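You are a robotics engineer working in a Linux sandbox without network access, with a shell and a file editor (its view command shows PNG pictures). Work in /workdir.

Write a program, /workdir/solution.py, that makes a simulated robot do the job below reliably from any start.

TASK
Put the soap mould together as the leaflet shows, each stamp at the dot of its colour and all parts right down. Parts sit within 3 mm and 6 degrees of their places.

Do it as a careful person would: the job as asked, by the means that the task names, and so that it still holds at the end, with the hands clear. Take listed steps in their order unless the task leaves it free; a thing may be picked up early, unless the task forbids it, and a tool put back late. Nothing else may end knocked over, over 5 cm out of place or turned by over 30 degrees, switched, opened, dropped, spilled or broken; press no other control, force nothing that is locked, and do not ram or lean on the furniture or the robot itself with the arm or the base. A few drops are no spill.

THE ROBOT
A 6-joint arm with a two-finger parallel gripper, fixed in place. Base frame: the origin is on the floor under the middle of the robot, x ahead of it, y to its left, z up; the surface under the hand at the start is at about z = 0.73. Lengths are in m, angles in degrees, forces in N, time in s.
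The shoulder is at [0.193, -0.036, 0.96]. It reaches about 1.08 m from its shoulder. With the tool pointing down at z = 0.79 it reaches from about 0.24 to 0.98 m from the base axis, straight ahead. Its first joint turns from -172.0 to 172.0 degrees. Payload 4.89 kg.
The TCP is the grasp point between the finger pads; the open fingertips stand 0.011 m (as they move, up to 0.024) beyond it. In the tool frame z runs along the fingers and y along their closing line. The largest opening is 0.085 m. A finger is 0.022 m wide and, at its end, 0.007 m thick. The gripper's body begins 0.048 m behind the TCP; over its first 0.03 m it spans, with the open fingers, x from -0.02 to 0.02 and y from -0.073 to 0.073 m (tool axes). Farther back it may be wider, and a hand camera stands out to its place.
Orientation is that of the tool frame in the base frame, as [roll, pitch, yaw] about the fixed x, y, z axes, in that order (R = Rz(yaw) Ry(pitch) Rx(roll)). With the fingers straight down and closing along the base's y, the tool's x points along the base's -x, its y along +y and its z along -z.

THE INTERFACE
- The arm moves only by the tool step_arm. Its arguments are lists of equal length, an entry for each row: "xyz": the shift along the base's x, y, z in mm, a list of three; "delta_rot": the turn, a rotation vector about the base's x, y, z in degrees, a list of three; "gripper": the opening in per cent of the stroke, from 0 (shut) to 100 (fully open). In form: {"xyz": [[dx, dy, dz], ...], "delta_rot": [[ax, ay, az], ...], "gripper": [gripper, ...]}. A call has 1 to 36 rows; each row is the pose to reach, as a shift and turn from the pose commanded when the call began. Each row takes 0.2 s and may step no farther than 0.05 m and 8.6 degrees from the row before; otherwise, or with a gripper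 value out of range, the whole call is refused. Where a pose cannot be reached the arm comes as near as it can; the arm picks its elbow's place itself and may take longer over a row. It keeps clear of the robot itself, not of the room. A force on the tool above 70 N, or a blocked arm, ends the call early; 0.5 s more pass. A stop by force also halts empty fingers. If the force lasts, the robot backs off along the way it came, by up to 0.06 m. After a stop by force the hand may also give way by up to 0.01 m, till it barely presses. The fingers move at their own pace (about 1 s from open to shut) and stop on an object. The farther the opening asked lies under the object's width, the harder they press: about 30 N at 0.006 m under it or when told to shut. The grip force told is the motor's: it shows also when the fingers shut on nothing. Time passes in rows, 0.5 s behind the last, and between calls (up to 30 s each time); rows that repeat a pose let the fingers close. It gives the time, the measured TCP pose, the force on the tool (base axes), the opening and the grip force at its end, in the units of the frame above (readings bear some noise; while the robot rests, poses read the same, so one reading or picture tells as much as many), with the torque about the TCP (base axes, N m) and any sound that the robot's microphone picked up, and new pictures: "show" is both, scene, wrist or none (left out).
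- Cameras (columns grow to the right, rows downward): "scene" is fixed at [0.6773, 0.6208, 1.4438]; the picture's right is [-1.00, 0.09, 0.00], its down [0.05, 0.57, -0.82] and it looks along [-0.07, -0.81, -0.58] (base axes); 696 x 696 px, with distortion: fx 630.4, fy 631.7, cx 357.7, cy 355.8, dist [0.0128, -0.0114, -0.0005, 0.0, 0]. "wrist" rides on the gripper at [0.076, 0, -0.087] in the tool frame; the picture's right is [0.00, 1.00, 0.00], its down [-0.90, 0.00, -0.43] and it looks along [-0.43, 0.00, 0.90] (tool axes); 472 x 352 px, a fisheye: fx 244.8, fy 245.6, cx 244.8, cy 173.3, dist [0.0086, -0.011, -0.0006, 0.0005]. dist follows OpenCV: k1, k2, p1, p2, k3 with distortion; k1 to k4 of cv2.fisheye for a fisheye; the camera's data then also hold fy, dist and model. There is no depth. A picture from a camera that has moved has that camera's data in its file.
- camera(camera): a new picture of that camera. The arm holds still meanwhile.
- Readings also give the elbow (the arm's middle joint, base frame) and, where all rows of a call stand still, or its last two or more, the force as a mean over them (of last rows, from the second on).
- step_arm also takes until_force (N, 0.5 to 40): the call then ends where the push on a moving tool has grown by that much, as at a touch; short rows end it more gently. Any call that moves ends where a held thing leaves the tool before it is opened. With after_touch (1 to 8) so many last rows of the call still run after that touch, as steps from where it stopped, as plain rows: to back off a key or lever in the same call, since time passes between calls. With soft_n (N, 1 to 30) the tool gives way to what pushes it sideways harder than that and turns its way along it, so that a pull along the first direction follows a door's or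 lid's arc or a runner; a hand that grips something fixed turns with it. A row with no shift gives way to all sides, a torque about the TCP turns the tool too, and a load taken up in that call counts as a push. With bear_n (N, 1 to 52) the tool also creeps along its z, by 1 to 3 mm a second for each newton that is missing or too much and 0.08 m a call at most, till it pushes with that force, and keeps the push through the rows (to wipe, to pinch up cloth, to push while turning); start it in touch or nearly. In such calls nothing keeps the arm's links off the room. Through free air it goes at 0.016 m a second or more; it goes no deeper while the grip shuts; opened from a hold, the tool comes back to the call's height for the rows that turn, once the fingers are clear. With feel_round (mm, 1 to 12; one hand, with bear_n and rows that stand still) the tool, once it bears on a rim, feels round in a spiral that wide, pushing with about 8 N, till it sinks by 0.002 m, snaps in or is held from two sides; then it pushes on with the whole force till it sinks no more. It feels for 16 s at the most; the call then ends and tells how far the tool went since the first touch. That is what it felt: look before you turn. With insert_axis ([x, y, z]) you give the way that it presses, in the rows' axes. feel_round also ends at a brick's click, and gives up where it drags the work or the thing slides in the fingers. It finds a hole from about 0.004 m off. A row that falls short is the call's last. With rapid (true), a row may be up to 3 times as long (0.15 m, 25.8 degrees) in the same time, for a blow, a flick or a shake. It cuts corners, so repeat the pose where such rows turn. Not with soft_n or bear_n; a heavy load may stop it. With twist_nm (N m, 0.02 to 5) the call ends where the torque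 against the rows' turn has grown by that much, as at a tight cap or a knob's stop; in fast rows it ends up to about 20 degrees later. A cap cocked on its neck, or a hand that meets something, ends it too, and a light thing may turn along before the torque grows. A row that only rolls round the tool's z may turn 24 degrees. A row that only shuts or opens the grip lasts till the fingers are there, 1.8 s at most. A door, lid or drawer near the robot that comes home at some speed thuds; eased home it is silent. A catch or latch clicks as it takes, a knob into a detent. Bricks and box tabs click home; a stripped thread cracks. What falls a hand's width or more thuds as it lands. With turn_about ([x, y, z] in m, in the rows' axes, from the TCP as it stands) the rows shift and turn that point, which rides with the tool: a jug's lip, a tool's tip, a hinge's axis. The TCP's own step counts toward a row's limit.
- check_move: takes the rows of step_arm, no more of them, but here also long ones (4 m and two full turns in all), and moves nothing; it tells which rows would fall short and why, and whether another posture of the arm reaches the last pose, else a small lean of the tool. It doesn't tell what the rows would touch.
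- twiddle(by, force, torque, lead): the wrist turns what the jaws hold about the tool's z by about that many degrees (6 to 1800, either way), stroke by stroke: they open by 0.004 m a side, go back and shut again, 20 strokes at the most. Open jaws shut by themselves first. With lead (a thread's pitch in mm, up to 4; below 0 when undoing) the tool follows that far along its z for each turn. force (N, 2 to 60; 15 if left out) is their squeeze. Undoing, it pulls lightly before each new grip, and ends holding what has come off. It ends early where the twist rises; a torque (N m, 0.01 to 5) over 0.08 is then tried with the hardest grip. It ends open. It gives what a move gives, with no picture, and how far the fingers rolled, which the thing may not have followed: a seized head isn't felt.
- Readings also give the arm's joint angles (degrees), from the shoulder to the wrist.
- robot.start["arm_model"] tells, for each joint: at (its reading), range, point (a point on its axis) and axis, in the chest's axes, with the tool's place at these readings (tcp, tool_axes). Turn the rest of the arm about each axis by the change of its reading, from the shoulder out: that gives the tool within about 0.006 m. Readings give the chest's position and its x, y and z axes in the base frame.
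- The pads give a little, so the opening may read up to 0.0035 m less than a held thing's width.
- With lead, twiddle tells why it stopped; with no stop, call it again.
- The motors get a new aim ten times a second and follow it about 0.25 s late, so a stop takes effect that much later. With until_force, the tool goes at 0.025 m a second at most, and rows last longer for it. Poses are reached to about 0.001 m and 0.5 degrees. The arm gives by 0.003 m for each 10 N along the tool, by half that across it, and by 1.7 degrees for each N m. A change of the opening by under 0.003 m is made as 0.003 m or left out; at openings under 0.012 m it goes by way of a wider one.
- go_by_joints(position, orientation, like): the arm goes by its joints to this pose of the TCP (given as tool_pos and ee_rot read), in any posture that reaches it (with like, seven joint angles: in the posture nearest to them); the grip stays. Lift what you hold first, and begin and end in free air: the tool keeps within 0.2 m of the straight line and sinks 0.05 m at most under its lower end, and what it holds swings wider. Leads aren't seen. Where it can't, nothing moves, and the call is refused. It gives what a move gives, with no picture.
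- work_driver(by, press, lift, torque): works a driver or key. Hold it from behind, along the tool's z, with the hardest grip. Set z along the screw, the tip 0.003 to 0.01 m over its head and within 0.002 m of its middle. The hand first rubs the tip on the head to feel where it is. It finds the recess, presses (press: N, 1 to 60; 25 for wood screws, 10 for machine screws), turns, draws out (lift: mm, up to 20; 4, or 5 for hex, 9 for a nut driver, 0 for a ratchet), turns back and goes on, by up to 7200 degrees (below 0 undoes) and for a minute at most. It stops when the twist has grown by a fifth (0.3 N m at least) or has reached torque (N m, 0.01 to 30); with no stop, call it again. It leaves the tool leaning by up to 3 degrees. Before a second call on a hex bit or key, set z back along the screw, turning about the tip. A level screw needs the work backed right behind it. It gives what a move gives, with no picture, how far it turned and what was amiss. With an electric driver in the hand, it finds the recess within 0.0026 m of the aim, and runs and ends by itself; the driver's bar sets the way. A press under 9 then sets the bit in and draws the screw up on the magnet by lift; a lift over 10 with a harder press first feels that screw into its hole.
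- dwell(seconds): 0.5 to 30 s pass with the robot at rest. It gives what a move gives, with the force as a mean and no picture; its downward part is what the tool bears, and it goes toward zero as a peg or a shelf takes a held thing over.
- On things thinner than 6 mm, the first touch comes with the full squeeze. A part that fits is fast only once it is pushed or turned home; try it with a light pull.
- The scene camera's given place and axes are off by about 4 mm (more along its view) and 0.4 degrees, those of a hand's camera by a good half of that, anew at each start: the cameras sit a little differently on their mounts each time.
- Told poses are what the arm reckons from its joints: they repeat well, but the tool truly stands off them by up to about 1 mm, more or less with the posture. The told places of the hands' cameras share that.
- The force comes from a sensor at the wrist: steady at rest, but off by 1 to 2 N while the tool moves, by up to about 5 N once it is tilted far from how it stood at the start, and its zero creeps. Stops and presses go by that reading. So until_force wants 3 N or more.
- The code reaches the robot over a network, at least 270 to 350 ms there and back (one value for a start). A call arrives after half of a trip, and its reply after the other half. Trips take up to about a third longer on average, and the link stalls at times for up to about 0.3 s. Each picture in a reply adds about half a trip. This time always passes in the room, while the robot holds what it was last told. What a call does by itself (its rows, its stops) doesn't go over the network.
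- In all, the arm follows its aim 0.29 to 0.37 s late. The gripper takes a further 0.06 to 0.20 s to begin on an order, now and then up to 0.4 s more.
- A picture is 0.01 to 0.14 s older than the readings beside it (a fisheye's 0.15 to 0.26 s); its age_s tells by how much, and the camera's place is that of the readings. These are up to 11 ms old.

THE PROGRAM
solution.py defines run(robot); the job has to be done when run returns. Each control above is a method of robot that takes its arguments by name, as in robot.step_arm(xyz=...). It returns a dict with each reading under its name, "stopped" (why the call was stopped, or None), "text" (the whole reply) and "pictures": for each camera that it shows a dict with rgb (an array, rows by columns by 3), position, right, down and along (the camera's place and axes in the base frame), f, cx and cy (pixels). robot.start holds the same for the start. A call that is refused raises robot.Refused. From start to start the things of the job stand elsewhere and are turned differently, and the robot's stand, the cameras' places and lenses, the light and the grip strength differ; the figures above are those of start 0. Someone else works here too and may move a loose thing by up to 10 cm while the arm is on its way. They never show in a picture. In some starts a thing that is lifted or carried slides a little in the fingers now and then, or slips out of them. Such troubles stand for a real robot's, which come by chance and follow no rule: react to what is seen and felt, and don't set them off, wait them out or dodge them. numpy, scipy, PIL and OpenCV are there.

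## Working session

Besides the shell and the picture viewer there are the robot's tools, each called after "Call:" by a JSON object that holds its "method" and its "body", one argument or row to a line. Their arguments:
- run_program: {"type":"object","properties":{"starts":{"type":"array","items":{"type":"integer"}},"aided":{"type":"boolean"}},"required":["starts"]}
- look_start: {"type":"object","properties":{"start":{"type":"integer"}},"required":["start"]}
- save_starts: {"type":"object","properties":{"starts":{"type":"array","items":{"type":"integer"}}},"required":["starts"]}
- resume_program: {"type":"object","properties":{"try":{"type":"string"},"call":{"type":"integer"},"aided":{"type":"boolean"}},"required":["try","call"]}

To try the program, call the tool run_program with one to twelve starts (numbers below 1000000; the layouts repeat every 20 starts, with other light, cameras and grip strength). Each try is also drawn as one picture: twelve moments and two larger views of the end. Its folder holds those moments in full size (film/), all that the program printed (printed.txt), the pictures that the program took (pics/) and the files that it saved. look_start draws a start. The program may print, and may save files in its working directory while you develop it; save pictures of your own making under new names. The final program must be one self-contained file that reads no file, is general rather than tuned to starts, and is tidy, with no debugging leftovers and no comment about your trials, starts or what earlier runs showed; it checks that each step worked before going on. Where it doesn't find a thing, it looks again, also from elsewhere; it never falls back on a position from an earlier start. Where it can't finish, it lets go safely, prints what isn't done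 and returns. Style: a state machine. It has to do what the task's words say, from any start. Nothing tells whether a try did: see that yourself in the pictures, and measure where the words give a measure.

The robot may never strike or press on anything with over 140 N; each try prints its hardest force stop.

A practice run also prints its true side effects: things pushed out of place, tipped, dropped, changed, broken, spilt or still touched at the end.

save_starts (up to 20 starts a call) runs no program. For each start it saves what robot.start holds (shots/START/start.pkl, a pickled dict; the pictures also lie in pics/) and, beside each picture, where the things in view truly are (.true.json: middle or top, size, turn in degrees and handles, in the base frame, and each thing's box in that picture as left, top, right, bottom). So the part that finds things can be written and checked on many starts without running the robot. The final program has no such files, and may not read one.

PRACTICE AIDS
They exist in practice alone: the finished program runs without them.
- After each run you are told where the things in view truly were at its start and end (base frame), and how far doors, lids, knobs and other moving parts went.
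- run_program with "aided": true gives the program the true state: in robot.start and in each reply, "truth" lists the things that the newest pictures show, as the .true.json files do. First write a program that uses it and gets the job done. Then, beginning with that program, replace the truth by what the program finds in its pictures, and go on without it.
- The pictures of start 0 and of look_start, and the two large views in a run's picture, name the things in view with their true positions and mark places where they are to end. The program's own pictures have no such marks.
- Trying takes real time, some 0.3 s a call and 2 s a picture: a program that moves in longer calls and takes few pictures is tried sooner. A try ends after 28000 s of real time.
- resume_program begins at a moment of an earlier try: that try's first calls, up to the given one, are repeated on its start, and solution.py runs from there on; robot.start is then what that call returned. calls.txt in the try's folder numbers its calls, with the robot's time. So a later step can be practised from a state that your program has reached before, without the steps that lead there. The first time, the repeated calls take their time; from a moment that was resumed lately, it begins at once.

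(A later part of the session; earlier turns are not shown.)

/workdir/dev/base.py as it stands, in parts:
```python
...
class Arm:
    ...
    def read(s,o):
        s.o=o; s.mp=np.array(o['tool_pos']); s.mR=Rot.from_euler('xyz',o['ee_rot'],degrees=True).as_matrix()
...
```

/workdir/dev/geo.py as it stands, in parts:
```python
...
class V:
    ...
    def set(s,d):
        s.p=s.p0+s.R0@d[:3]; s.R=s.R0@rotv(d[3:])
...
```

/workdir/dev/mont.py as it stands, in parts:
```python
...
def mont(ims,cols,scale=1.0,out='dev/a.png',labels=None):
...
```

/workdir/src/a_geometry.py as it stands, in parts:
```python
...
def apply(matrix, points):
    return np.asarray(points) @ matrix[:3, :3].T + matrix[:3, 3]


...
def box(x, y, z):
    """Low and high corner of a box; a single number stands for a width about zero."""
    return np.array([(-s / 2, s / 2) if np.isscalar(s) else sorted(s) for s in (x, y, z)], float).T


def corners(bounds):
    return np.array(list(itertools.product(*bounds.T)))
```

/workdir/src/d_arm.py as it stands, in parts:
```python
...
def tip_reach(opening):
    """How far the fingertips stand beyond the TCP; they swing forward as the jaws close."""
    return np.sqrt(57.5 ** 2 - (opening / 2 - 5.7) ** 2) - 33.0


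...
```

```bash
cd /workdir && cat dev/shape0.py && cat dev/meas.py && cat dev/mont.py && cat solution.py | tail -120
```

```text
class Shape:
    def __init__(self, solids, cuts=(), rings=(), spacing=2.0):
        every = np.array(list(solids) + list(cuts))
        self.bounds = np.array([np.min(np.array(solids)[:, 0], 0), np.max(np.array(solids)[:, 1], 0)])
        self.ticks = [np.unique(np.clip(every[:, :, a], *self.bounds[:, a])) for a in range(3)]
        middles = np.stack(np.meshgrid(*[(t[1:] + t[:-1]) / 2 for t in self.ticks], indexing="ij"), -1)
        def within(boxes):
            return np.any([np.all((middles > b[0]) & (middles < b[1]), -1) for b in boxes], 0) if len(boxes) else np.zeros(middles.shape[:3], bool)
        self.cells = within(solids) & ~within(cuts)
        self.boxes = self._merge()
        self._edges(rings, spacing)

    def _merge(self):
        left, boxes = self.cells.copy(), []
        while left.any():
            low = np.argwhere(left)[0]
            high = low + 1
            for axis in range(3):
                while high[axis] < left.shape[axis]:
                    high[axis] += 1
                    if not self.cells[tuple(map(slice, low, high))].all():
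                        high[axis] -= 1
                        break
            left[tuple(map(slice, low, high))] = False
            boxes.append([[t[i] for t, i in zip(self.ticks, end)] for end in (low, high)])
        return np.array(boxes)

    def _edges(self, rings, spacing):
        padded = np.pad(self.cells, 1)
        points, along, outward, ids = [], [], [], []
        for axis in range(3):
            a, b = (axis + 1) % 3, (axis + 2) % 3
            cells = padded.transpose(axis, a, b)
            for i, j in np.ndindex(len(self.ticks[a]), len(self.ticks[b])):
                around = cells[:, i:i + 2, j:j + 2]
                convex = around.sum((1, 2)) == 1
                changes = np.flatnonzero(np.diff(convex.astype(int)))
                for start, end in changes.reshape(-1, 2):
                    low, high = self.ticks[axis][[start, end]]
                    count = max(1, int(round((high - low - 2) / spacing)))
                    line = np.zeros((count, 3))
                    line[:, axis] = low + 1 + (high - low - 2) * (np.arange(count) + 0.5) / count
                    line[:, a], line[:, b] = self.ticks[a][i], self.ticks[b][j]
                    out = np.zeros(3)
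                    out[[a, b]] = 1 - 2 * np.argwhere(around[start + 1])[0]
                    points.append(line); along.append(np.tile(np.eye(3)[axis], (count, 1)))
                    outward.append(np.tile(out, (count, 1))); ids.append(np.full(count, len(ids)))
        for x, y, z, radius, side in rings:
            angle = np.linspace(0, 2 * np.pi, max(12, int(6.3 * radius / spacing)), endpoint=False)
            radial = np.c_[np.cos(angle), np.sin(angle), 0 * angle]
            points.append((x, y, z) + radius * radial); along.append(np.cross(UP, radial))
            outward.append(np.tile(side * UP, (len(angle), 1))); ids.append(np.full(len(angle), len(ids)))
        self.points, self.along, self.outward, self.ids = map(np.concatenate, (points, along, outward, ids))
import sys,pickle
exec(open('/workdir/src/a_geometry.py').read()); exec(open('/workdir/dev/shape0.py').read())
class View:
    def __init__(s,p,gamma=1.0):
        R=np.array([p['right'],p['down'],p['along']]).T; u,_,vt=np.linalg.svd(R)
        s.told=pose(np.array(p['position'])*1000,u@vt); s.q=dict(p); s.rgb=p['rgb']
        s.im=((s.rgb/255.)**gamma*255).astype(np.float32); s.d=np.eye(4)
        dark=(s.rgb.max(2)<55); lab,n=ndimage.label(ndimage.binary_opening(dark,iterations=2))
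        keep=np.unique(np.r_[lab[-1],lab[0,[0,-1]]]); s.block=ndimage.binary_dilation(np.isin(lab,keep[keep>0]),iterations=8)
    @property
    def T(s): return s.told@s.d
    def pix(s,c):
        q=s.q; r=np.hypot(c[...,0],c[...,1])+1e-12; th=np.arctan2(r,c[...,2]); k=q['dist']; t2=th*th
        d=th*(1+t2*(k[0]+t2*(k[1]+t2*(k[2]+t2*k[3]))))/r
        return np.stack([q['f']*d*c[...,0]+q['cx'],q['fy']*d*c[...,1]+q['cy']],-1)
def hidden(pts,eye,boxes):
    d=eye-pts; d=np.where(abs(d)<1e-9,1e-9,d)
    t=(boxes[None]-pts[:,None,None])/d[:,None,None]
    a=t.min(2).max(2); b=t.max(2).min(2)
    return ((b>np.maximum(a,0))&(a<1)).any(1)
def match(sh,T,v,reach):
    C=inverse(v.T)@T; eye=inverse(C)[:3,3]
    vis=~hidden(sh.points+.03*sh.outward,eye,sh.boxes)
    idx=np.flatnonzero(vis); c=apply(C,sh.points[idx]); uv=v.pix(c)
    ok=(uv[:,0]>6)&(uv[:,0]<465)&(uv[:,1]>6)&(uv[:,1]<345); idx,c,uv=idx[ok],c[ok],uv[ok]
    ok=~v.block[uv[:,1].astype(int),uv[:,0].astype(int)]; idx,c,uv=idx[ok],c[ok],uv[ok]
    if len(idx)<3: return None
    J=np.stack([(v.pix(c+e*.01)-uv)/.01 for e in np.eye(3)],-1)
    t=np.einsum('nij,nj->ni',J,sh.along[idx]@C[:3,:3].T); n=unit(t)[:,::-1]*[1,-1]
    dd=uv[None]-uv[:,None]; dn=abs(np.einsum('ijk,ik->ij',dd,n)); dt=abs(np.einsum('ijk,ik->ij',dd,unit(t)))
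    near=((sh.ids[idx][None]!=sh.ids[idx][:,None])&(dn<3.5)&(dt<3)).any(1)
    s=np.arange(-reach-1,reach+1.01,.25); m=(uv[:,None]+s[None,:,None]*n[:,None]).astype(np.float32)
    prof=sum(cv2.remap(v.im,(m[...,0]-k*n[:,None,1]).astype(np.float32),(m[...,1]+k*n[:,None,0]).astype(np.float32),cv2.INTER_CUBIC) for k in (-1,0,1))/3
    g=np.linalg.norm(ndimage.gaussian_filter1d(prof,2.4,axis=1,order=1,mode='nearest'),axis=2)*4
    k=np.argmax(g[:,3:-3]*np.exp(-.5*(s[3:-3]/reach)**2),1)+3
    ar=np.arange(len(k))
    for _ in range(4): k=np.clip(k+(g[ar,k+1]>g[ar,k]).astype(int)-(g[ar,k-1]>g[ar,k]),1,len(s)-2)
    a,b,cc=g[ar,k-1],g[ar,k],g[ar,k+1]; off=s[k]+.25*np.clip(.5*(a-cc)/(a-2*b+cc-1e-9),-1,1)
    w=np.clip((b-4)/15,0,1)*~near
    G=np.einsum('ni,nij->nj',n,J)
    pol=np.sign((prof[ar,np.minimum(k+4,len(s)-1)]-prof[ar,np.maximum(k-4,0)]).sum(1))
    return dict(idx=idx,c=c,uv=uv,n=n,off=off,w=w,G=G,Gl=G@C[:3,:3],pol=pol)
def fit(sh,T,views,cal=False,sched=(8,6,4,3,2,2,1.5,1.5,1.5),dims=False,pr=None):
    for reach in sched:
        A=[];r=[];W=[];ms=[]
        for v in views:
            m=match(sh,T,v,reach); ms.append(m)
            if m is None: continue
            A.append(np.c_[m['Gl'],np.cross(sh.points[m['idx']],m['Gl']),-m['G'],np.cross(m['G'],m['c'])]); r.append(m['off']); W.append(m['w'])
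        A=np.vstack(A); r=np.concatenate(r); W=np.concatenate(W)
        if not cal: A=A[:,:6]
        x=np.zeros(A.shape[1])
        for it in range(6):
            w=W/(1+((r-A@x)/(reach/4))**2)
            x=np.linalg.solve((A.T*w)@A+np.diag([.01,.01,1e9 if cal else .01]+[1e12 if cal else 30]*2+[30]+[.01]*3+[30]*3)[:len(x),:len(x)],(A.T*w)@r)
        T=T@from_twist(x[:6])
        if cal:
            for v in views: v.d=v.d@from_twist(x[6:])
    e=r-A@x
    print('n',int(W.sum()),'rms',np.sqrt((w*e*e).sum()/w.sum()).round(3),'pos',T[:3,3].round(2),'rpy',Rotation.from_matrix(T[:3,:3]).as_euler('xyz',degrees=True).round(2))
    if dims:
        ms=[m for m in ms if m]; P=np.vstack([sh.points[m['idx']] for m in ms]); Gl=np.vstack([m['Gl'] for m in ms]); al=np.vstack([sh.along[m['idx']] for m in ms])
        cols=[];names=[]
        for a in range(3):
            for t in np.unique(abs(sh.ticks[a]) if (a in dims) else sh.ticks[a]):
                sel=((abs(P[:,a]) if a in dims else P[:,a])==t)&(al[:,a]==0)
                if (W*sel).sum()>4: cols.append(Gl[:,a]*sel*(np.sign(P[:,a]) if a in dims else 1)); names.append(('xyz'[a],t,int((W*sel).sum())))
        cols.append(np.concatenate([m['pol'] for m in ms])); names.append(('bias',0,0))
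        B=np.c_[np.array(cols).T,A[:,:6]]; y=np.zeros(B.shape[1])
        for it in range(10):
            w=W/(1+((e-B@y)/.4)**2); y=np.linalg.solve((B.T*w)@B+np.eye(len(y))*.3,(B.T*w)@e)
        print('  '.join('%s%g>%.2f(%d)'%(n[0],n[1],n[1]+d,n[2]) for n,d in zip(names,y)), 'rms',np.sqrt((w*(e-B@y)**2).sum()/w.sum()).round(3))
    return T
def draw(sh,T,v,im=None,sc=2):
    if im is None: im=cv2.resize(v.rgb,None,fx=sc,fy=sc,interpolation=cv2.INTER_CUBIC)
    m=match(sh,T,v,1.5)
    if m:
        for p,w in zip(m['uv'],m['w']):
            q=np.round((p+.5)*sc-.5).astype(int); im[q[1],q[0]]=(0,255,255) if w>0 else (255,0,255)
    return im
BED=Shape([box(300,130,(-22,0))],[box((x-15.5,x+15.5),41,(-4,0)) for x in (-72,-24,24,72)]+[box(277,(y-8.5,y+8.5),(-5,0)) for y in (-36,36)],
  [(x,-55,0,7,1) for x in (-72,-24,24,72)]+[(x,y,-5,3.5,1) for x in (-124,124) for y in (-36,36)],3)
LONG=Shape([box(276,16,45)],[box((x-2.5,x+2.5),(3,8),45) for x in (-48,0,48)]+[box((x-6.5,x+6.5),y,45) for x in (-100,100) for y in ((3,8),(-8,-5.5))],
  [(x,0,s*22.5,3.5,s) for x in (-124,124) for s in (1,-1)])
import pickle,sys,cv2,numpy as np
def mont(ims,cols,scale=1.0,out='dev/a.png',labels=None):
    ims=[cv2.resize(np.ascontiguousarray(i),None,fx=scale,fy=scale,interpolation=cv2.INTER_CUBIC if scale>1 else cv2.INTER_AREA) for i in ims]
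    h=max(i.shape[0] for i in ims); w=max(i.shape[1] for i in ims)
    rows=(len(ims)+cols-1)//cols
    M=np.zeros((rows*h,cols*w,3),np.uint8)
    for k,i in enumerate(ims):
        if labels: cv2.putText(i,str(labels[k]),(4,16),0,.55,(255,255,0),1)
        M[k//cols*h:k//cols*h+i.shape[0],k%cols*w:k%cols*w+i.shape[1]]=i
    cv2.imwrite(out,M[...,::-1])
            return np.sin(angle) * out + np.cos(angle) * UP

        elbow = self.base + self.upper * leaning(joints[1])
        end = elbow + self.fore * leaning(joints[1] + joints[2])
        link = leaning(joints[1] + joints[2] - joints[3] + np.pi / 2)
        axis = np.sin(joints[4]) * np.cross(side, link) + np.cos(joints[4]) * side
        return elbow, end, end + self.offset * side, link, axis

    def tool(self, joints):
        _, _, knee, link, axis = self._chain(joints)
        across = -link * np.cos(joints[5]) - np.cross(axis, link) * np.sin(joints[5])
        return pose(knee + self.link * link + self.hand * axis,
                    np.c_[across, np.cross(axis, across), axis])

    def balls(self, tool):
        """Centres and radii of balls that enclose the forearm and the wrist."""
        elbow, end, knee, link, axis = self._chain(self.solve(tool)[0])
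        wrist = knee + self.link * link
        centres = np.vstack([np.linspace(elbow, end, 7), np.linspace(end, knee, 3)[1:],
                             [knee - 20 * link, wrist, wrist + 50 * axis, wrist + 95 * axis]])
        return centres, np.r_[np.full(11, 58.0), 52, 48, 44]


class Arm:
    """Moves the tool along given poses and keeps the latest readings."""

    def __init__(self, robot):
        self.robot = robot
        self.model = Kinematics(robot.start)
        self._read(robot.start)
        self.aim = self.tool.copy()
        self.jaws = 85.0

    def _read(self, reply):
        rotation = Rotation.from_euler("xyz", reply["ee_rot"], degrees=True).as_matrix()
        self.tool = pose(np.array(reply["tool_pos"]) * 1000, rotation)
        self.force = np.array(reply["ft_force"])
        self.moment = np.array(reply["moment"])
        self.opening = reply["opening"] * 1000
        self.squeeze = reply["gripper_force"]
        self.reply = reply

    def run(self, rows, **options):
        """Steps through the poses; says whether the last one was reached without a stop."""
        for start in range(0, len(rows), 36):
            chunk = np.array(rows[start:start + 36])
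            turns = Rotation.from_matrix(chunk[:, :3, :3] @ self.aim[:3, :3].T)
            self._read(self.robot.step_arm(xyz=(chunk[:, :3, 3] - self.aim[:3, 3]).tolist(),
                                           delta_rot=turns.as_rotvec(degrees=True).tolist(),
                                           gripper=[self.jaws / 0.85] * len(chunk), **options))
            distance, angle = gap_between(self.tool, chunk[-1])
            if self.reply["stopped"] or distance > 8 or angle > 4:
                self.aim = self.tool.copy()
                return False
            self.aim = chunk[-1]
        return True

    def rows(self, waypoints, step):
        """Rows along straight legs through the waypoints, easing in and out of each leg."""
        rows, here = [], self.aim
        for there in waypoints:
            twist = to_twist(inverse(here) @ there)
            length = max(np.linalg.norm(twist[:3]), np.degrees(np.linalg.norm(twist[3:])) * 5.5)
            count = int(np.ceil(length / step + 1e-9))
            rows += [here @ from_twist(twist * (i + 1) / count) for i in range(count)]
            here = there
        return rows

    def go(self, *waypoints, step=40.0, **options):
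        return self.run(self.rows(waypoints, step), **options)

    def set_jaws(self, opening):
        self.jaws = float(np.clip(opening, 0, 85))
        self.run([self.aim] * 2)

    def swing(self, start, end, straight=1.0):
        """Poses from start to end with the wrist turning the way that its joints allow."""
        first, last = self.model.solve(np.array([start, end]))[0]
        count = int(max(gap_between(start, end)[0] / 36, np.degrees(abs(last - first).max()) / 6.5)) + 1
        path = []
        for share in np.arange(1, count) / count:
            tool = self.model.tool(first + share * (last - first))
            line = start[:3, 3] + share * (end[:3, 3] - start[:3, 3])
            path.append(moved(tool, straight * (line - tool[:3, 3])))
        return path + [end]


import pickle
def run(robot):
    np.set_printoptions(suppress=True,precision=2,linewidth=150)
    a=Arm(robot); log=[]
    def shot(tag,cam='wrist'):
        o=robot.camera(camera=cam); log.append((tag,o,a.tool.copy(),a.opening)); return o
    def get(n,i=0):
        t=[v for v in robot.camera(camera='scene')['truth'] if n in v['name']][i]
        return shift(*(np.array(t['centre'])*1000))@turn('z',t['yaw'])
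    def travel(T):
        if not a.go(*a.swing(a.aim,T,0.5)): print('travel stop',a.reply['stopped'])
    sc=robot.start['pictures']['scene']; eye=sc['position']*1000; al=sc['along']
    home=shift(450,-100,1050)@DOWN
    travel(home)
    for name,i,yaw,w,ztip in (('yellow',0,0,54,-1),('red',0,0,17,20),('short',0,90,12,5),('yoke',0,90,12,7)):
        P=get(name,i)
        c=[P@turn('z',yaw+k)@shift(0,0,ztip+tip_reach(w))@DOWN for k in (0,180)]
        G=min(c,key=lambda g:abs(a.model.solve(g)[0][5]))
        travel(moved(G,UP*130)); a.set_jaws(w+20); a.go(moved(G,UP*30)); a.go(G,step=5,until_force=6)
        a.set_jaws(max(0,w-8)); print(name,a.opening,a.squeeze); G=a.aim.copy()
        a.go(moved(G,UP*40),step=10); print(a.reply['stopped'],a.opening,a.reply['text'][-150:] if a.reply['stopped'] else ''); shot(name+' held'); a.go(moved(G,UP*130))
        travel(home); n=0
        h=np.degrees(np.arctan2(-al[1],-al[0]))
        for tilt,yw in ((125,0),(35,0),(35,90),(35,-90),(35,180)):
            for sw in (0,):
                T=shift(*(eye+al*175))@turn('z',h)@turn('y',-tilt)@DOWN@turn('z',yw)@shift(0,0,-35)
                if tilt==35:
                    side=np.cross(al,UP); side/=np.linalg.norm(side); T=shift(*(eye+al*150))@pose(rotation=np.c_[al,np.cross(side,al),side])@turn('z',yw)@shift(0,0,-35)
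                    if not a.model.reaches(T): T=shift(*(eye+al*150))@pose(rotation=np.c_[al,np.cross(-side,al),-side])@turn('z',yw)@shift(0,0,-35)
                if not a.model.reaches(T) or yw==180 or (tilt==125 and name!='yellow'): continue
                travel(T); shot(name,'scene')
        travel(home); travel(moved(G,UP*130)); a.go(moved(G,UP*45)); a.go(G,step=5,until_force=5); a.set_jaws(w+20); a.go(moved(G,UP*130)); travel(home)
    pickle.dump(log,open('log.pkl','wb'))
```

```bash
cd /workdir && python3 -c "
import pickle,sys
sys.path.insert(0,'dev')
from mont import mont
st,log=pickle.load(open('runs/005_start12/log.pkl','rb'))
print([ (t) for t,_,_,_ in log])
ims=[r['pictures']['wrist']['rgb'] for t,r,_,_ in log if t in('cal','survey')]
mont(ims[:15],4,0.85)
print(st.keys()); print(st['pictures']['scene'].keys())
for t in st['truth']: print(t)
"
```

```text
['cal', 'cal', 'cal', 'survey', 'survey', 'survey', 'survey', 'survey', 'survey', 'survey', 'survey', 'survey', 'survey', 'long mould wall', 'long mould wall', 'long mould wall', 'long mould wall', 'short mould wall', 'short mould wall', 'brass yoke', 'brass yoke', 'short mould wall', 'short mould wall', 'brass yoke', 'brass yoke', 'green soap stamp', 'green soap stamp', 'pink soap stamp', 'pink soap stamp', 'red locking pin', 'red locking pin', 'white divider', 'white divider']
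dict_keys(['stopped', 'text', 'clock', 'tool_pos', 'ee_rot', 'ft_force', 'moment', 'opening', 'gripper_force', 'joint angles', 'elbow', 'chest position', 'chest axes', 'truth', 'pictures', 'arm_model'])
dict_keys(['position', 'right', 'down', 'along', 'f', 'cx', 'cy', 'fy', 'dist', 'model', 'age_s', 'rgb'])
{'name': 'soap mould bed', 'centre': [0.68, -0.486, 0.741], 'size': [0.3, 0.13, 0.022], 'yaw': -137.0, 'tilt': 0, 'foot_top_z': [0.73, 0.752]}
{'name': 'purple soap stamp', 'centre': [0.339, -0.619, 0.749], 'size': [0.042, 0.054, 0.014], 'yaw': -70.0, 'tilt': 0, 'foot_top_z': [0.742, 0.756]}
{'name': 'green soap stamp', 'centre': [0.379, -0.497, 0.747], 'size': [0.042, 0.054, 0.014], 'yaw': 45.0, 'tilt': 33, 'foot_top_z': [0.726, 0.767]}
{'name': 'yellow soap stamp', 'centre': [0.465, -0.575, 0.749], 'size': [0.042, 0.054, 0.014], 'yaw': 134.0, 'tilt': 0, 'foot_top_z': [0.742, 0.756]}
{'name': 'pink soap stamp', 'centre': [0.27, -0.581, 0.74], 'size': [0.042, 0.054, 0.014], 'yaw': 115.0, 'tilt': 13, 'foot_top_z': [0.728, 0.752]}
{'name': 'long mould wall', 'centre': [1.015, -0.138, 0.745], 'size': [0.276, 0.016, 0.045], 'yaw': 117.0, 'tilt': 95, 'foot_top_z': [0.73, 0.759]}
{'name': 'short mould wall', 'centre': [0.872, -0.289, 0.762], 'size': [0.012, 0.065, 0.04], 'yaw': -65.0, 'tilt': 0, 'foot_top_z': [0.742, 0.782]}
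{'name': 'brass yoke', 'centre': [0.79, -0.225, 0.758], 'size': [0.012, 0.094, 0.032], 'yaw': -157.0, 'tilt': 0, 'foot_top_z': [0.742, 0.774]}
{'name': 'long mould wall', 'centre': [0.899, -0.213, 0.764], 'size': [0.276, 0.016, 0.045], 'yaw': -45.0, 'tilt': 0, 'foot_top_z': [0.742, 0.787]}
{'name': 'short mould wall', 'centre': [0.828, -0.385, 0.742], 'size': [0.012, 0.065, 0.04], 'yaw': -135.0, 'tilt': 104, 'foot_top_z': [0.73, 0.755]}
{'name': 'brass yoke', 'centre': [0.683, -0.254, 0.746], 'size': [0.012, 0.094, 0.032], 'yaw': 50.0, 'tilt': 0, 'foot_top_z': [0.73, 0.762]}
{'name': 'white divider', 'centre': [0.509, -0.643, 0.77], 'size': [0.004, 0.065, 0.056], 'yaw': -135.0, 'tilt': 0, 'foot_top_z': [0.742, 0.798]}
{'name': 'white divider', 'centre': [0.463, -0.689, 0.77], 'size': [0.004, 0.065, 0.056], 'yaw': -135.0, 'tilt': 0, 'foot_top_z': [0.742, 0.798]}
{'name': 'white divider', 'centre': [0.417, -0.735, 0.77], 'size': [0.004, 0.065, 0.056], 'yaw': -135.0, 'tilt': 0, 'foot_top_z': [0.742, 0.798]}
{'name': 'red locking pin', 'centre': [0.577, -0.688, 0.777], 'size': [0.017, 0.017, 0.071], 'yaw': -135.0, 'tilt': 0, 'foot_top_z': [0.742, 0.813]}
{'name': 'red locking pin', 'centre': [0.539, -0.727, 0.777], 'size': [0.017, 0.017, 0.071], 'yaw': -135.0, 'tilt': 0, 'foot_top_z': [0.742, 0.813]}
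```

View /workdir/dev/a.png

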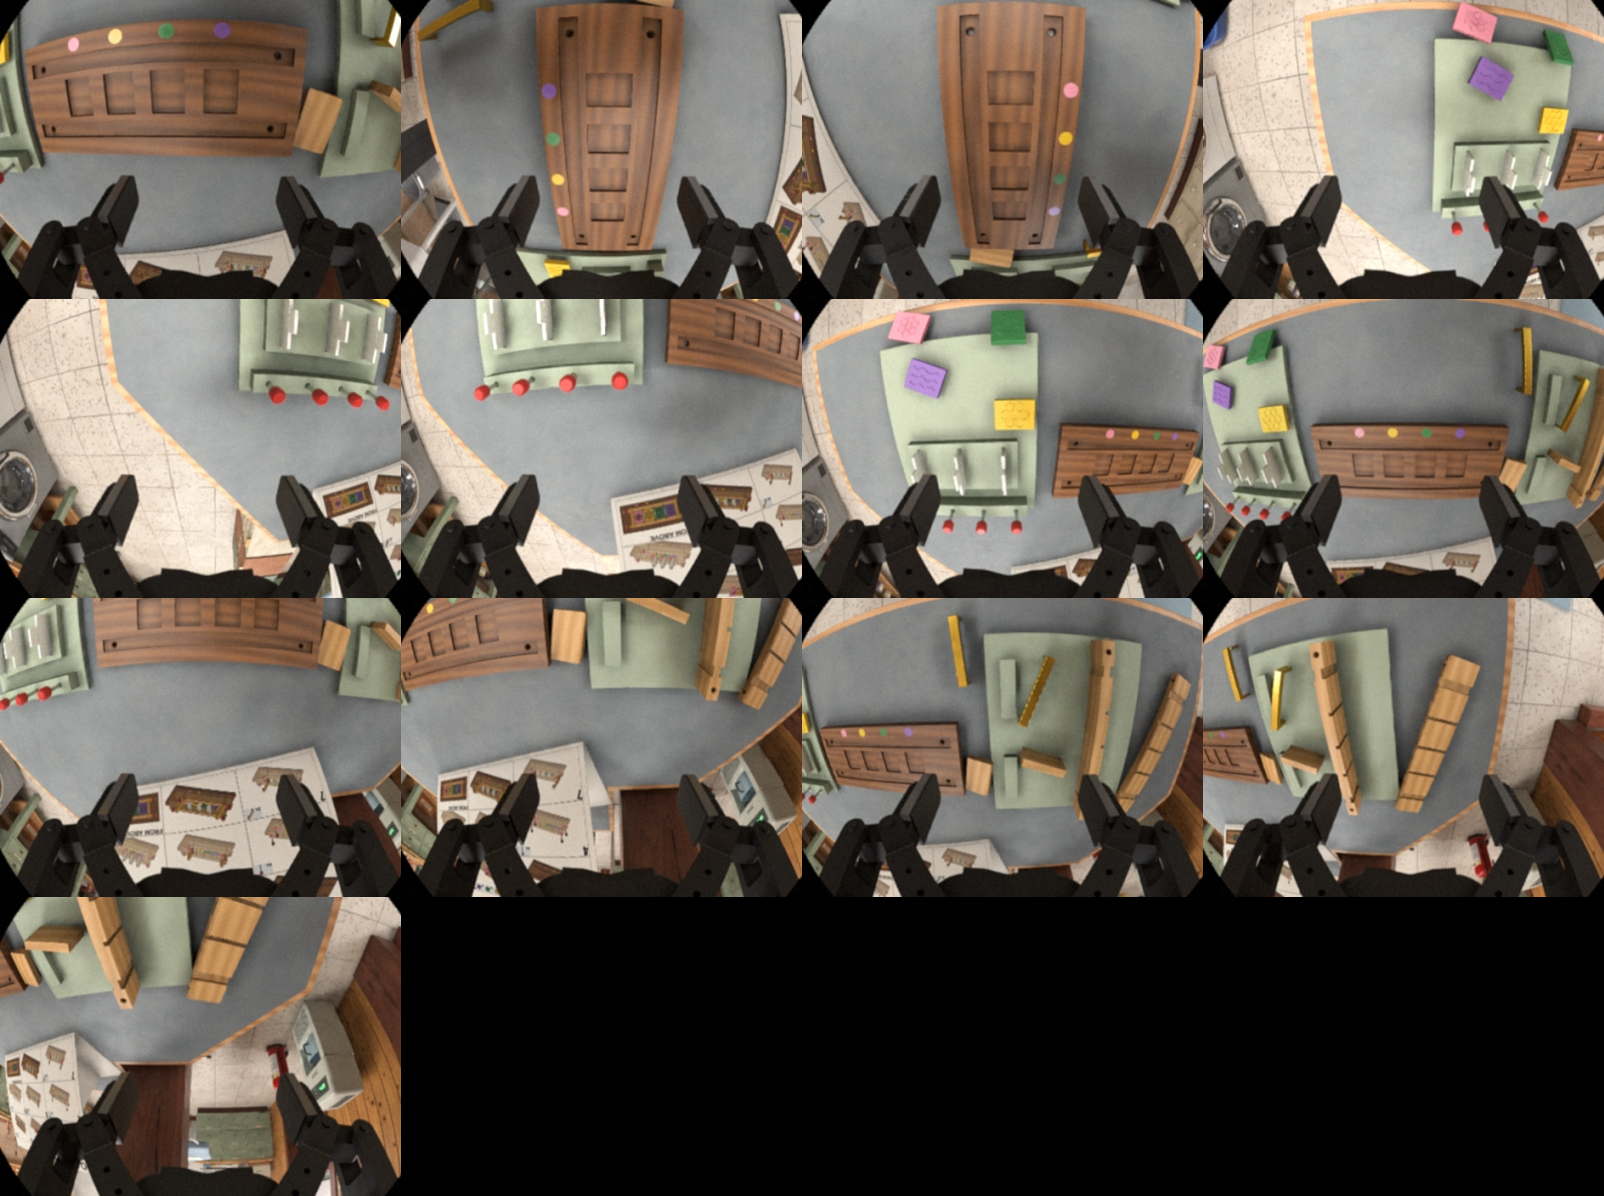

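View /workdir/start0/pics/000_scene.png

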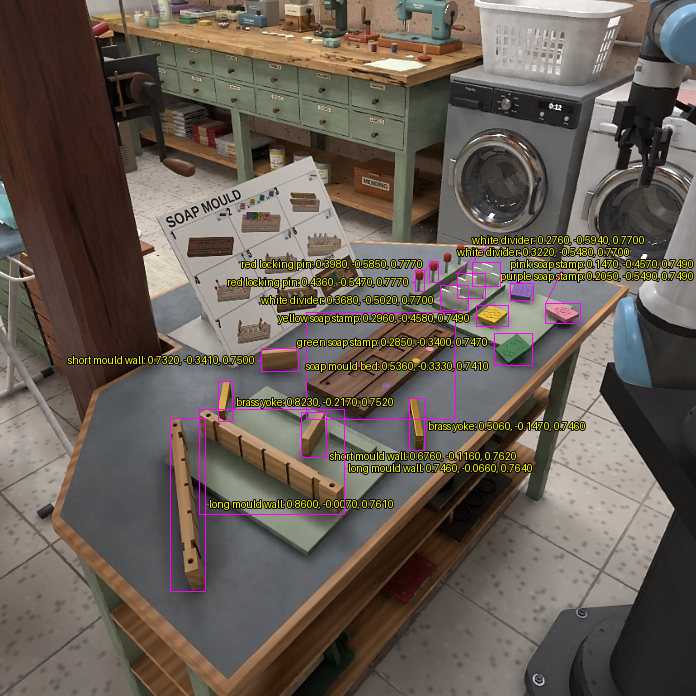

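```bash
cd /workdir && cat dev/t2.py; cat dev/t1.py; cat dev/geo.py; head -c 1500 dev/truths.txt; python3 - <<'E'
import pickle,numpy as np
for s in (3,6,9,12,13,15,17,18):
    st,log=pickle.load(open(f'runs/005_start{s}/log.pkl','rb'))
    names=set()
    for t,r,_,_ in log:
        for x in r['truth']: names.add((x['name'],tuple(x['size'])))
    print(s,len(log),[n for n in names if 'board' in n[0] or 'leaf' in n[0]], len(names))
print(names)
E
```

```text
exec(open('/workdir/dev/meas.py').read())
np.set_printoptions(suppress=True,precision=2)
from mont import mont
import glob
L=pickle.load(open('runs/006_start0/log.pkl','rb'))
im=[l for l in L if l[0]=='red'][0][1]['pictures']['scene']['rgb'][160:560,150:550].astype(int)
red=(im[...,0]>1.8*im[...,1])&(im[...,0]>50); red[:125]=0; red[210:]=0; red[:,:225]=0; red[:,320:]=0
print([(x,int(red[:,x].sum())) for x in range(234,316,5)])
for s in (12,13,9):
    st,L=pickle.load(open(f'runs/005_start{s}/log.pkl','rb'))
    seen={}
    for tag,o,T,op in L:
        for t in o['truth']: seen.setdefault(t['name'],t)
    print([ (k,v['centre'],v['size'],v['yaw'],v['foot_top_z']) for k,v in seen.items() if 'mould wall' not in k and 'soap' not in k and 'yoke' not in k and 'divider' not in k and 'pin' not in k])
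    if s==9: break
st,L=pickle.load(open(f'runs/005_start9/log.pkl','rb'))
V=[View(o['pictures']['wrist']) for t,o,_,_ in L]
T=fit(BED,shift(703,-357,752)@turn('z',-133),V[:3],True,sched=(10,8,8,6,4,3,2,2,1.5,1.5,1.5)); d=V[0].d; print(to_twist(d))
for v in V: v.d=d
def ortho(v,F,xr,yr,res=.5):
    X,Y=np.meshgrid(np.arange(*xr,res),np.arange(*yr,res))
    uv=v.pix(apply(inverse(v.T)@F,np.stack([X,Y,0*X],-1))).astype('f'); im=cv2.remap(v.rgb,uv[...,0],uv[...,1],2)
    for x in range(xr[0],xr[1],20): c=int((x-xr[0])/res); im[::8,c]=255; cv2.putText(im,str(x),(c+2,12),0,.33,(255,0,0),1)
    for y in range(yr[0],yr[1],20): c=int((y-yr[0])/res); im[c,::8]=255; cv2.putText(im,str(y),(2,c+10),0,.33,(255,0,0),1)
    return im
print([(i,l[0]) for i,l in enumerate(L)])
mont([ortho(V[4],shift(499,-583,742)@turn('z',-135),(-140,140),(-220,120),.45),ortho(V[9],shift(916,-103,742)@turn('z',-135),(-100,180),(-160,180),.45)],2)
exec(open('/workdir/dev/meas.py').read())
np.set_printoptions(suppress=True,precision=3)
from mont import mont
L=pickle.load(open('runs/003_start2/log.pkl','rb'))
V=[View(o['pictures']['wrist']) for t,o in L[:-1]]
T=shift(639,-224,752)@turn('z',-134)
T=fit(BED,T,V[:14],True,dims=(0,1),sched=(10,8,8,6,4,3,2,2,1.5,1.5,1.5)); d=V[0].d; print(to_twist(d)*[1,1,1,57.3,57.3,57.3])
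for v in V: v.d=d
sc=(3,2,2,1.5,1.5,1.5)
T=fit(LONG,shift(841,41,764.5)@turn('z',-46),V[24:32],dims=(0,),sched=sc)
T=fit(LONG,shift(919,59,764.5)@turn('z',-49),V[24:32],dims=(0,),sched=sc)
ST=Shape([box(42,54,(-8,0))])
ims=[]
for p,yaw,vs in (((339,-271,755),-156,[14,15,19,20]),((381,-357,755),161,[17,18,19,20])):
    T=fit(ST,shift(*p)@turn('z',yaw),[V[i] for i in vs],dims=(0,1),sched=sc)
DV=Shape([box(4,65,(-28,12)),box(4,24,(12,28))])
D=[]
for p in ((491,-365,770),(445,-411,770)):
    D.append(fit(DV,shift(*p)@turn('z',-135),[V[i] for i in (17,18,19,20)],dims=(0,1),sched=sc))
YK=Shape([box(12,94,(8,16)),box(12,(42,47),(-16,8)),box(12,(-42,-47),(-16,8))])
Y=fit(YK,shift(765,-260,746)@turn('z',-64),[V[i] for i in (1,2,4,5,6,32,33,34)],dims=(0,1),sched=sc)
SW=Shape([box(12,65,40)])
fit(SW,shift(846,-51,762)@turn('z',-136),[V[i] for i in (24,25,26,27,28,31)],dims=(0,1),sched=sc)
mont([draw(ST,T,V[19],draw(DV,D[1],V[19],draw(DV,D[0],V[19],sc=3),sc=3),sc=3)[100:700,300:1100],draw(ST,T,V[20],draw(DV,D[1],V[20],draw(DV,D[0],V[20],sc=3),sc=3),sc=3)[100:700,350:1150],draw(YK,Y,V[34],sc=5)[400:900,600:1400],draw(YK,Y,V[1],sc=5)[1100:1600,600:1400]],2)
import numpy as np, cv2, pickle
from scipy.spatial.transform import Rotation as Rot
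def rotv(v): return Rot.from_rotvec(np.asarray(v,float)).as_matrix()
def rz(a): return rotv([0,0,np.radians(a)])
class V:
    def __init__(s,p,d=np.zeros(6)):
        s.p0=np.array(p['position']); R=np.array([p['right'],p['down'],p['along']]).T
        u,_,vt=np.linalg.svd(R); s.R0=u@vt
        s.q=p; s.im=p['rgb']; s.set(d)
    def set(s,d):
        s.p=s.p0+s.R0@d[:3]; s.R=s.R0@rotv(d[3:])
    def proj(s,P):
        q=s.q; c=(P-s.p)@s.R; r=np.hypot(c[...,0],c[...,1])+1e-12; th=np.arctan2(r,c[...,2]); k=q['dist']; t2=th*th
        d=th*(1+t2*(k[0]+t2*(k[1]+t2*(k[2]+t2*k[3]))))/r
        return np.stack([q['f']*d*c[...,0]+q['cx'],q['fy']*d*c[...,1]+q['cy']],-1)
    def ortho(s,o,ex,ey,xr,yr,res=0.25,grid=10):
        X,Y=np.meshgrid(np.arange(xr[0],xr[1],res),np.arange(yr[0],yr[1],res))
        uv=s.proj(np.array(o)+X[...,None]*ex/1000+Y[...,None]*ey/1000).astype(np.float32)
        im=cv2.remap(s.im,uv[...,0],uv[...,1],cv2.INTER_CUBIC)
        if grid:
            for x in range(int(np.ceil(xr[0]/grid))*grid,xr[1],grid):
                c=int(round((x-xr[0])/res)); im[:8,c]=255; im[::12,c]=255
                if x%(2*grid)==0: cv2.putText(im,str(x),(c+2,18),0,.35,(0,255,255),1)
            for y in range(int(np.ceil(yr[0]/grid))*grid,yr[1],grid):
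                c=int(round((y-yr[0])/res)); im[c,:8]=255; im[c,::12]=255
                cv2.putText(im,str(y),(10,c+4),0,.35,(0,255,255),1)
        return im
--- 0 [0.0755, -0.4532, 1.0478] [-180.0, 0.1, 179.9] [-105.3, -6.4, 0.0, 110.1, 103.6, 89.9, -105.2] [-0.0001, -0.0002, 0.9601] [0.6773 0.6208 1.4438] 630.4 244.8 (696, 696, 3) (352, 472, 3)
   soap mould bed [0.536, -0.333, 0.741] [0.3, 0.13, 0.022] -133.0 0 [0.73, 0.752]
   purple soap stamp [0.205, -0.549, 0.749] [0.042, 0.054, 0.014] -25.0 0 [0.742, 0.756]
   green soap stamp [0.285, -0.34, 0.747] [0.042, 0.054, 0.014] -65.0 27 [0.726, 0.768]
   yellow soap stamp [0.296, -0.458, 0.749] [0.042, 0.054, 0.014] -45.0 0 [0.742, 0.756]
   pink soap stamp [0.147, -0.457, 0.749] [0.042, 0.054, 0.014] -150.0 0 [0.742, 0.756]
   long mould wall [0.86, -0.007, 0.761] [0.276, 0.016, 0.045] 102.0 5 [0.73, 0.792]
   short mould wall [0.676, -0.116, 0.762] [0.012, 0.065, 0.04] -25.0 0 [0.742, 0.782]
   brass yoke [0.506, -0.147, 0.746] [0.012, 0.094, 0.032] 177.0 0 [0.73, 0.762]
   long mould wall [0.746, -0.066, 0.764] [0.276, 0.016, 0.045] -41.0 0 [0.742, 0.787]
   short mould wall [0.732, -0.341, 0.75] [0.012, 0.065, 0.04] -85.0 0 [0.73, 0.77]
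   brass yoke [0.823, -0.217, 0.752] [0.012, 0.094, 0.032] 0.0 8 [0.73, 0.774]
   white divider [0.368, -0.502, 0.77] [0.004, 0.065, 0.056] -135.0 0 [0.742, 0.798]
   white divider [0.322, -0.548, 0.77] [0.004, 0.065, 0.056] -135.0 0 [0.742, 0.798]
   white divider [0.276, -0.594, 0.77] [0.004, 0.065, 0.056] -135.0 0 [0.742, 0.798]
   red locking pin [0.436, -0.547, 0.777] [0.017, 0.017, 0.071] -135.0 0 [0.742, 0.813]
   red locking pin [0.398,3 33 [] 10
6 34 [] 10
9 33 [] 10
12 33 [] 10
13 33 [] 10
15 33 [] 10
17 33 [] 10
18 33 [] 10
{('pink soap stamp', (0.042, 0.054, 0.014)), ('red locking pin', (0.017, 0.017, 0.071)), ('purple soap stamp', (0.042, 0.054, 0.014)), ('soap mould bed', (0.3, 0.13, 0.022)), ('green soap stamp', (0.042, 0.054, 0.014)), ('short mould wall', (0.012, 0.065, 0.04)), ('yellow soap stamp', (0.042, 0.054, 0.014)), ('long mould wall', (0.276, 0.016, 0.045)), ('brass yoke', (0.012, 0.094, 0.032)), ('white divider', (0.004, 0.065, 0.056))}
```

```bash
cd /workdir && python3 -c "
import pickle,sys,cv2
sys.path.insert(0,'dev')
from mont import mont
L=pickle.load(open('runs/006_start0/log.pkl','rb'))
print([(i,l[0],list(l[1]['pictures'])) for i,l in enumerate(L)])
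sc=[l[1]['pictures']['scene']['rgb'] for l in L if 'scene' in l[1]['pictures']]
red=[l[1]['pictures']['scene']['rgb'] for l in L if l[0]=='red']
mont([cv2.resize(red[0][250:450,330:530],None,fx=3.48,fy=3.48,interpolation=2),sc[0]],2,0.9)
"
```

```text
[(0, 'yellow held', ['wrist']), (1, 'yellow', ['scene']), (2, 'yellow', ['scene']), (3, 'yellow', ['scene']), (4, 'yellow', ['scene']), (5, 'red held', ['wrist']), (6, 'red', ['scene']), (7, 'red', ['scene']), (8, 'red', ['scene']), (9, 'short held', ['wrist']), (10, 'short', ['scene']), (11, 'short', ['scene']), (12, 'short', ['scene']), (13, 'yoke held', ['wrist']), (14, 'yoke', ['scene']), (15, 'yoke', ['scene']), (16, 'yoke', ['scene'])]
```

View /workdir/dev/a.png

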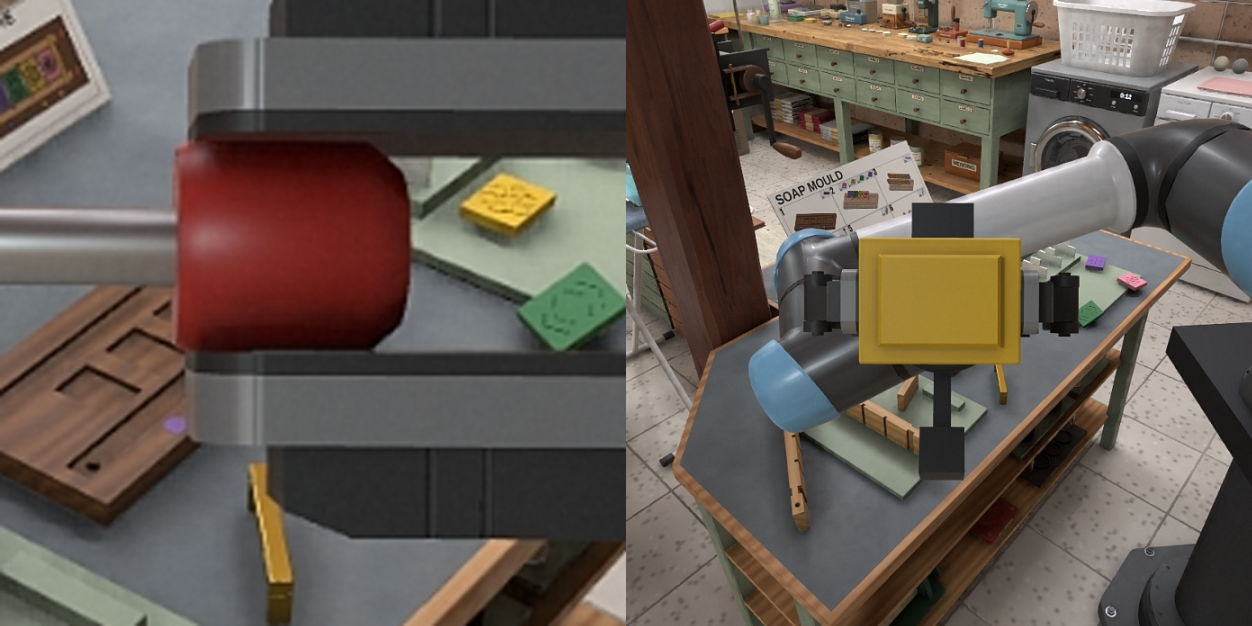

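```bash
cd /workdir && cat > /tmp/x.py <<'E'
import pickle,sys,cv2
sys.path.insert(0,'dev')
from mont import mont
exec(open('src/a_geometry.py').read()); exec(open('src/d_arm.py').read())
L=pickle.load(open('runs/006_start0/log.pkl','rb'))
def hand(w):
    h,t=w/2,tip_reach(w); B=[]
    for s in (1,-1):
        B+=[box(22,(s*h,s*(h+8)),(t-7,t)),box(22,(s*h,s*(h+15)),(t-38,t-7)),box(39,(s*h,s*(h+31)),(t-60,t-38))]
    return B+[box(40,2*max(h+31,62),(-95,t-60)),box(76,86,(-160,-66)),box((38,92),32,(-135,-78)),box((-70,-38),38,(-170,-100))]
ims=[]
for i in (6,7,8):
    _,o,T,w=L[i]; p=o['pictures']['scene']; im=p['rgb'].copy(); R=np.array([p['right'],p['down'],p['along']])
    for b in hand(w):
        c=(apply(T,corners(b))-p['position']*1000)@R.T; uv=(c[:,:2]/c[:,2:]*p['f']+[p['cx'],p['cy']]).astype(int)
        for a in range(8):
            for k in (1,2,4):
                if not a&k: cv2.line(im,tuple(map(int,uv[a])),tuple(map(int,uv[a|k])),(0,255,255),1)
    ims.append(im)
mont(ims,3,.75)
E
python3 /tmp/x.py
```

```text
(no output)
```

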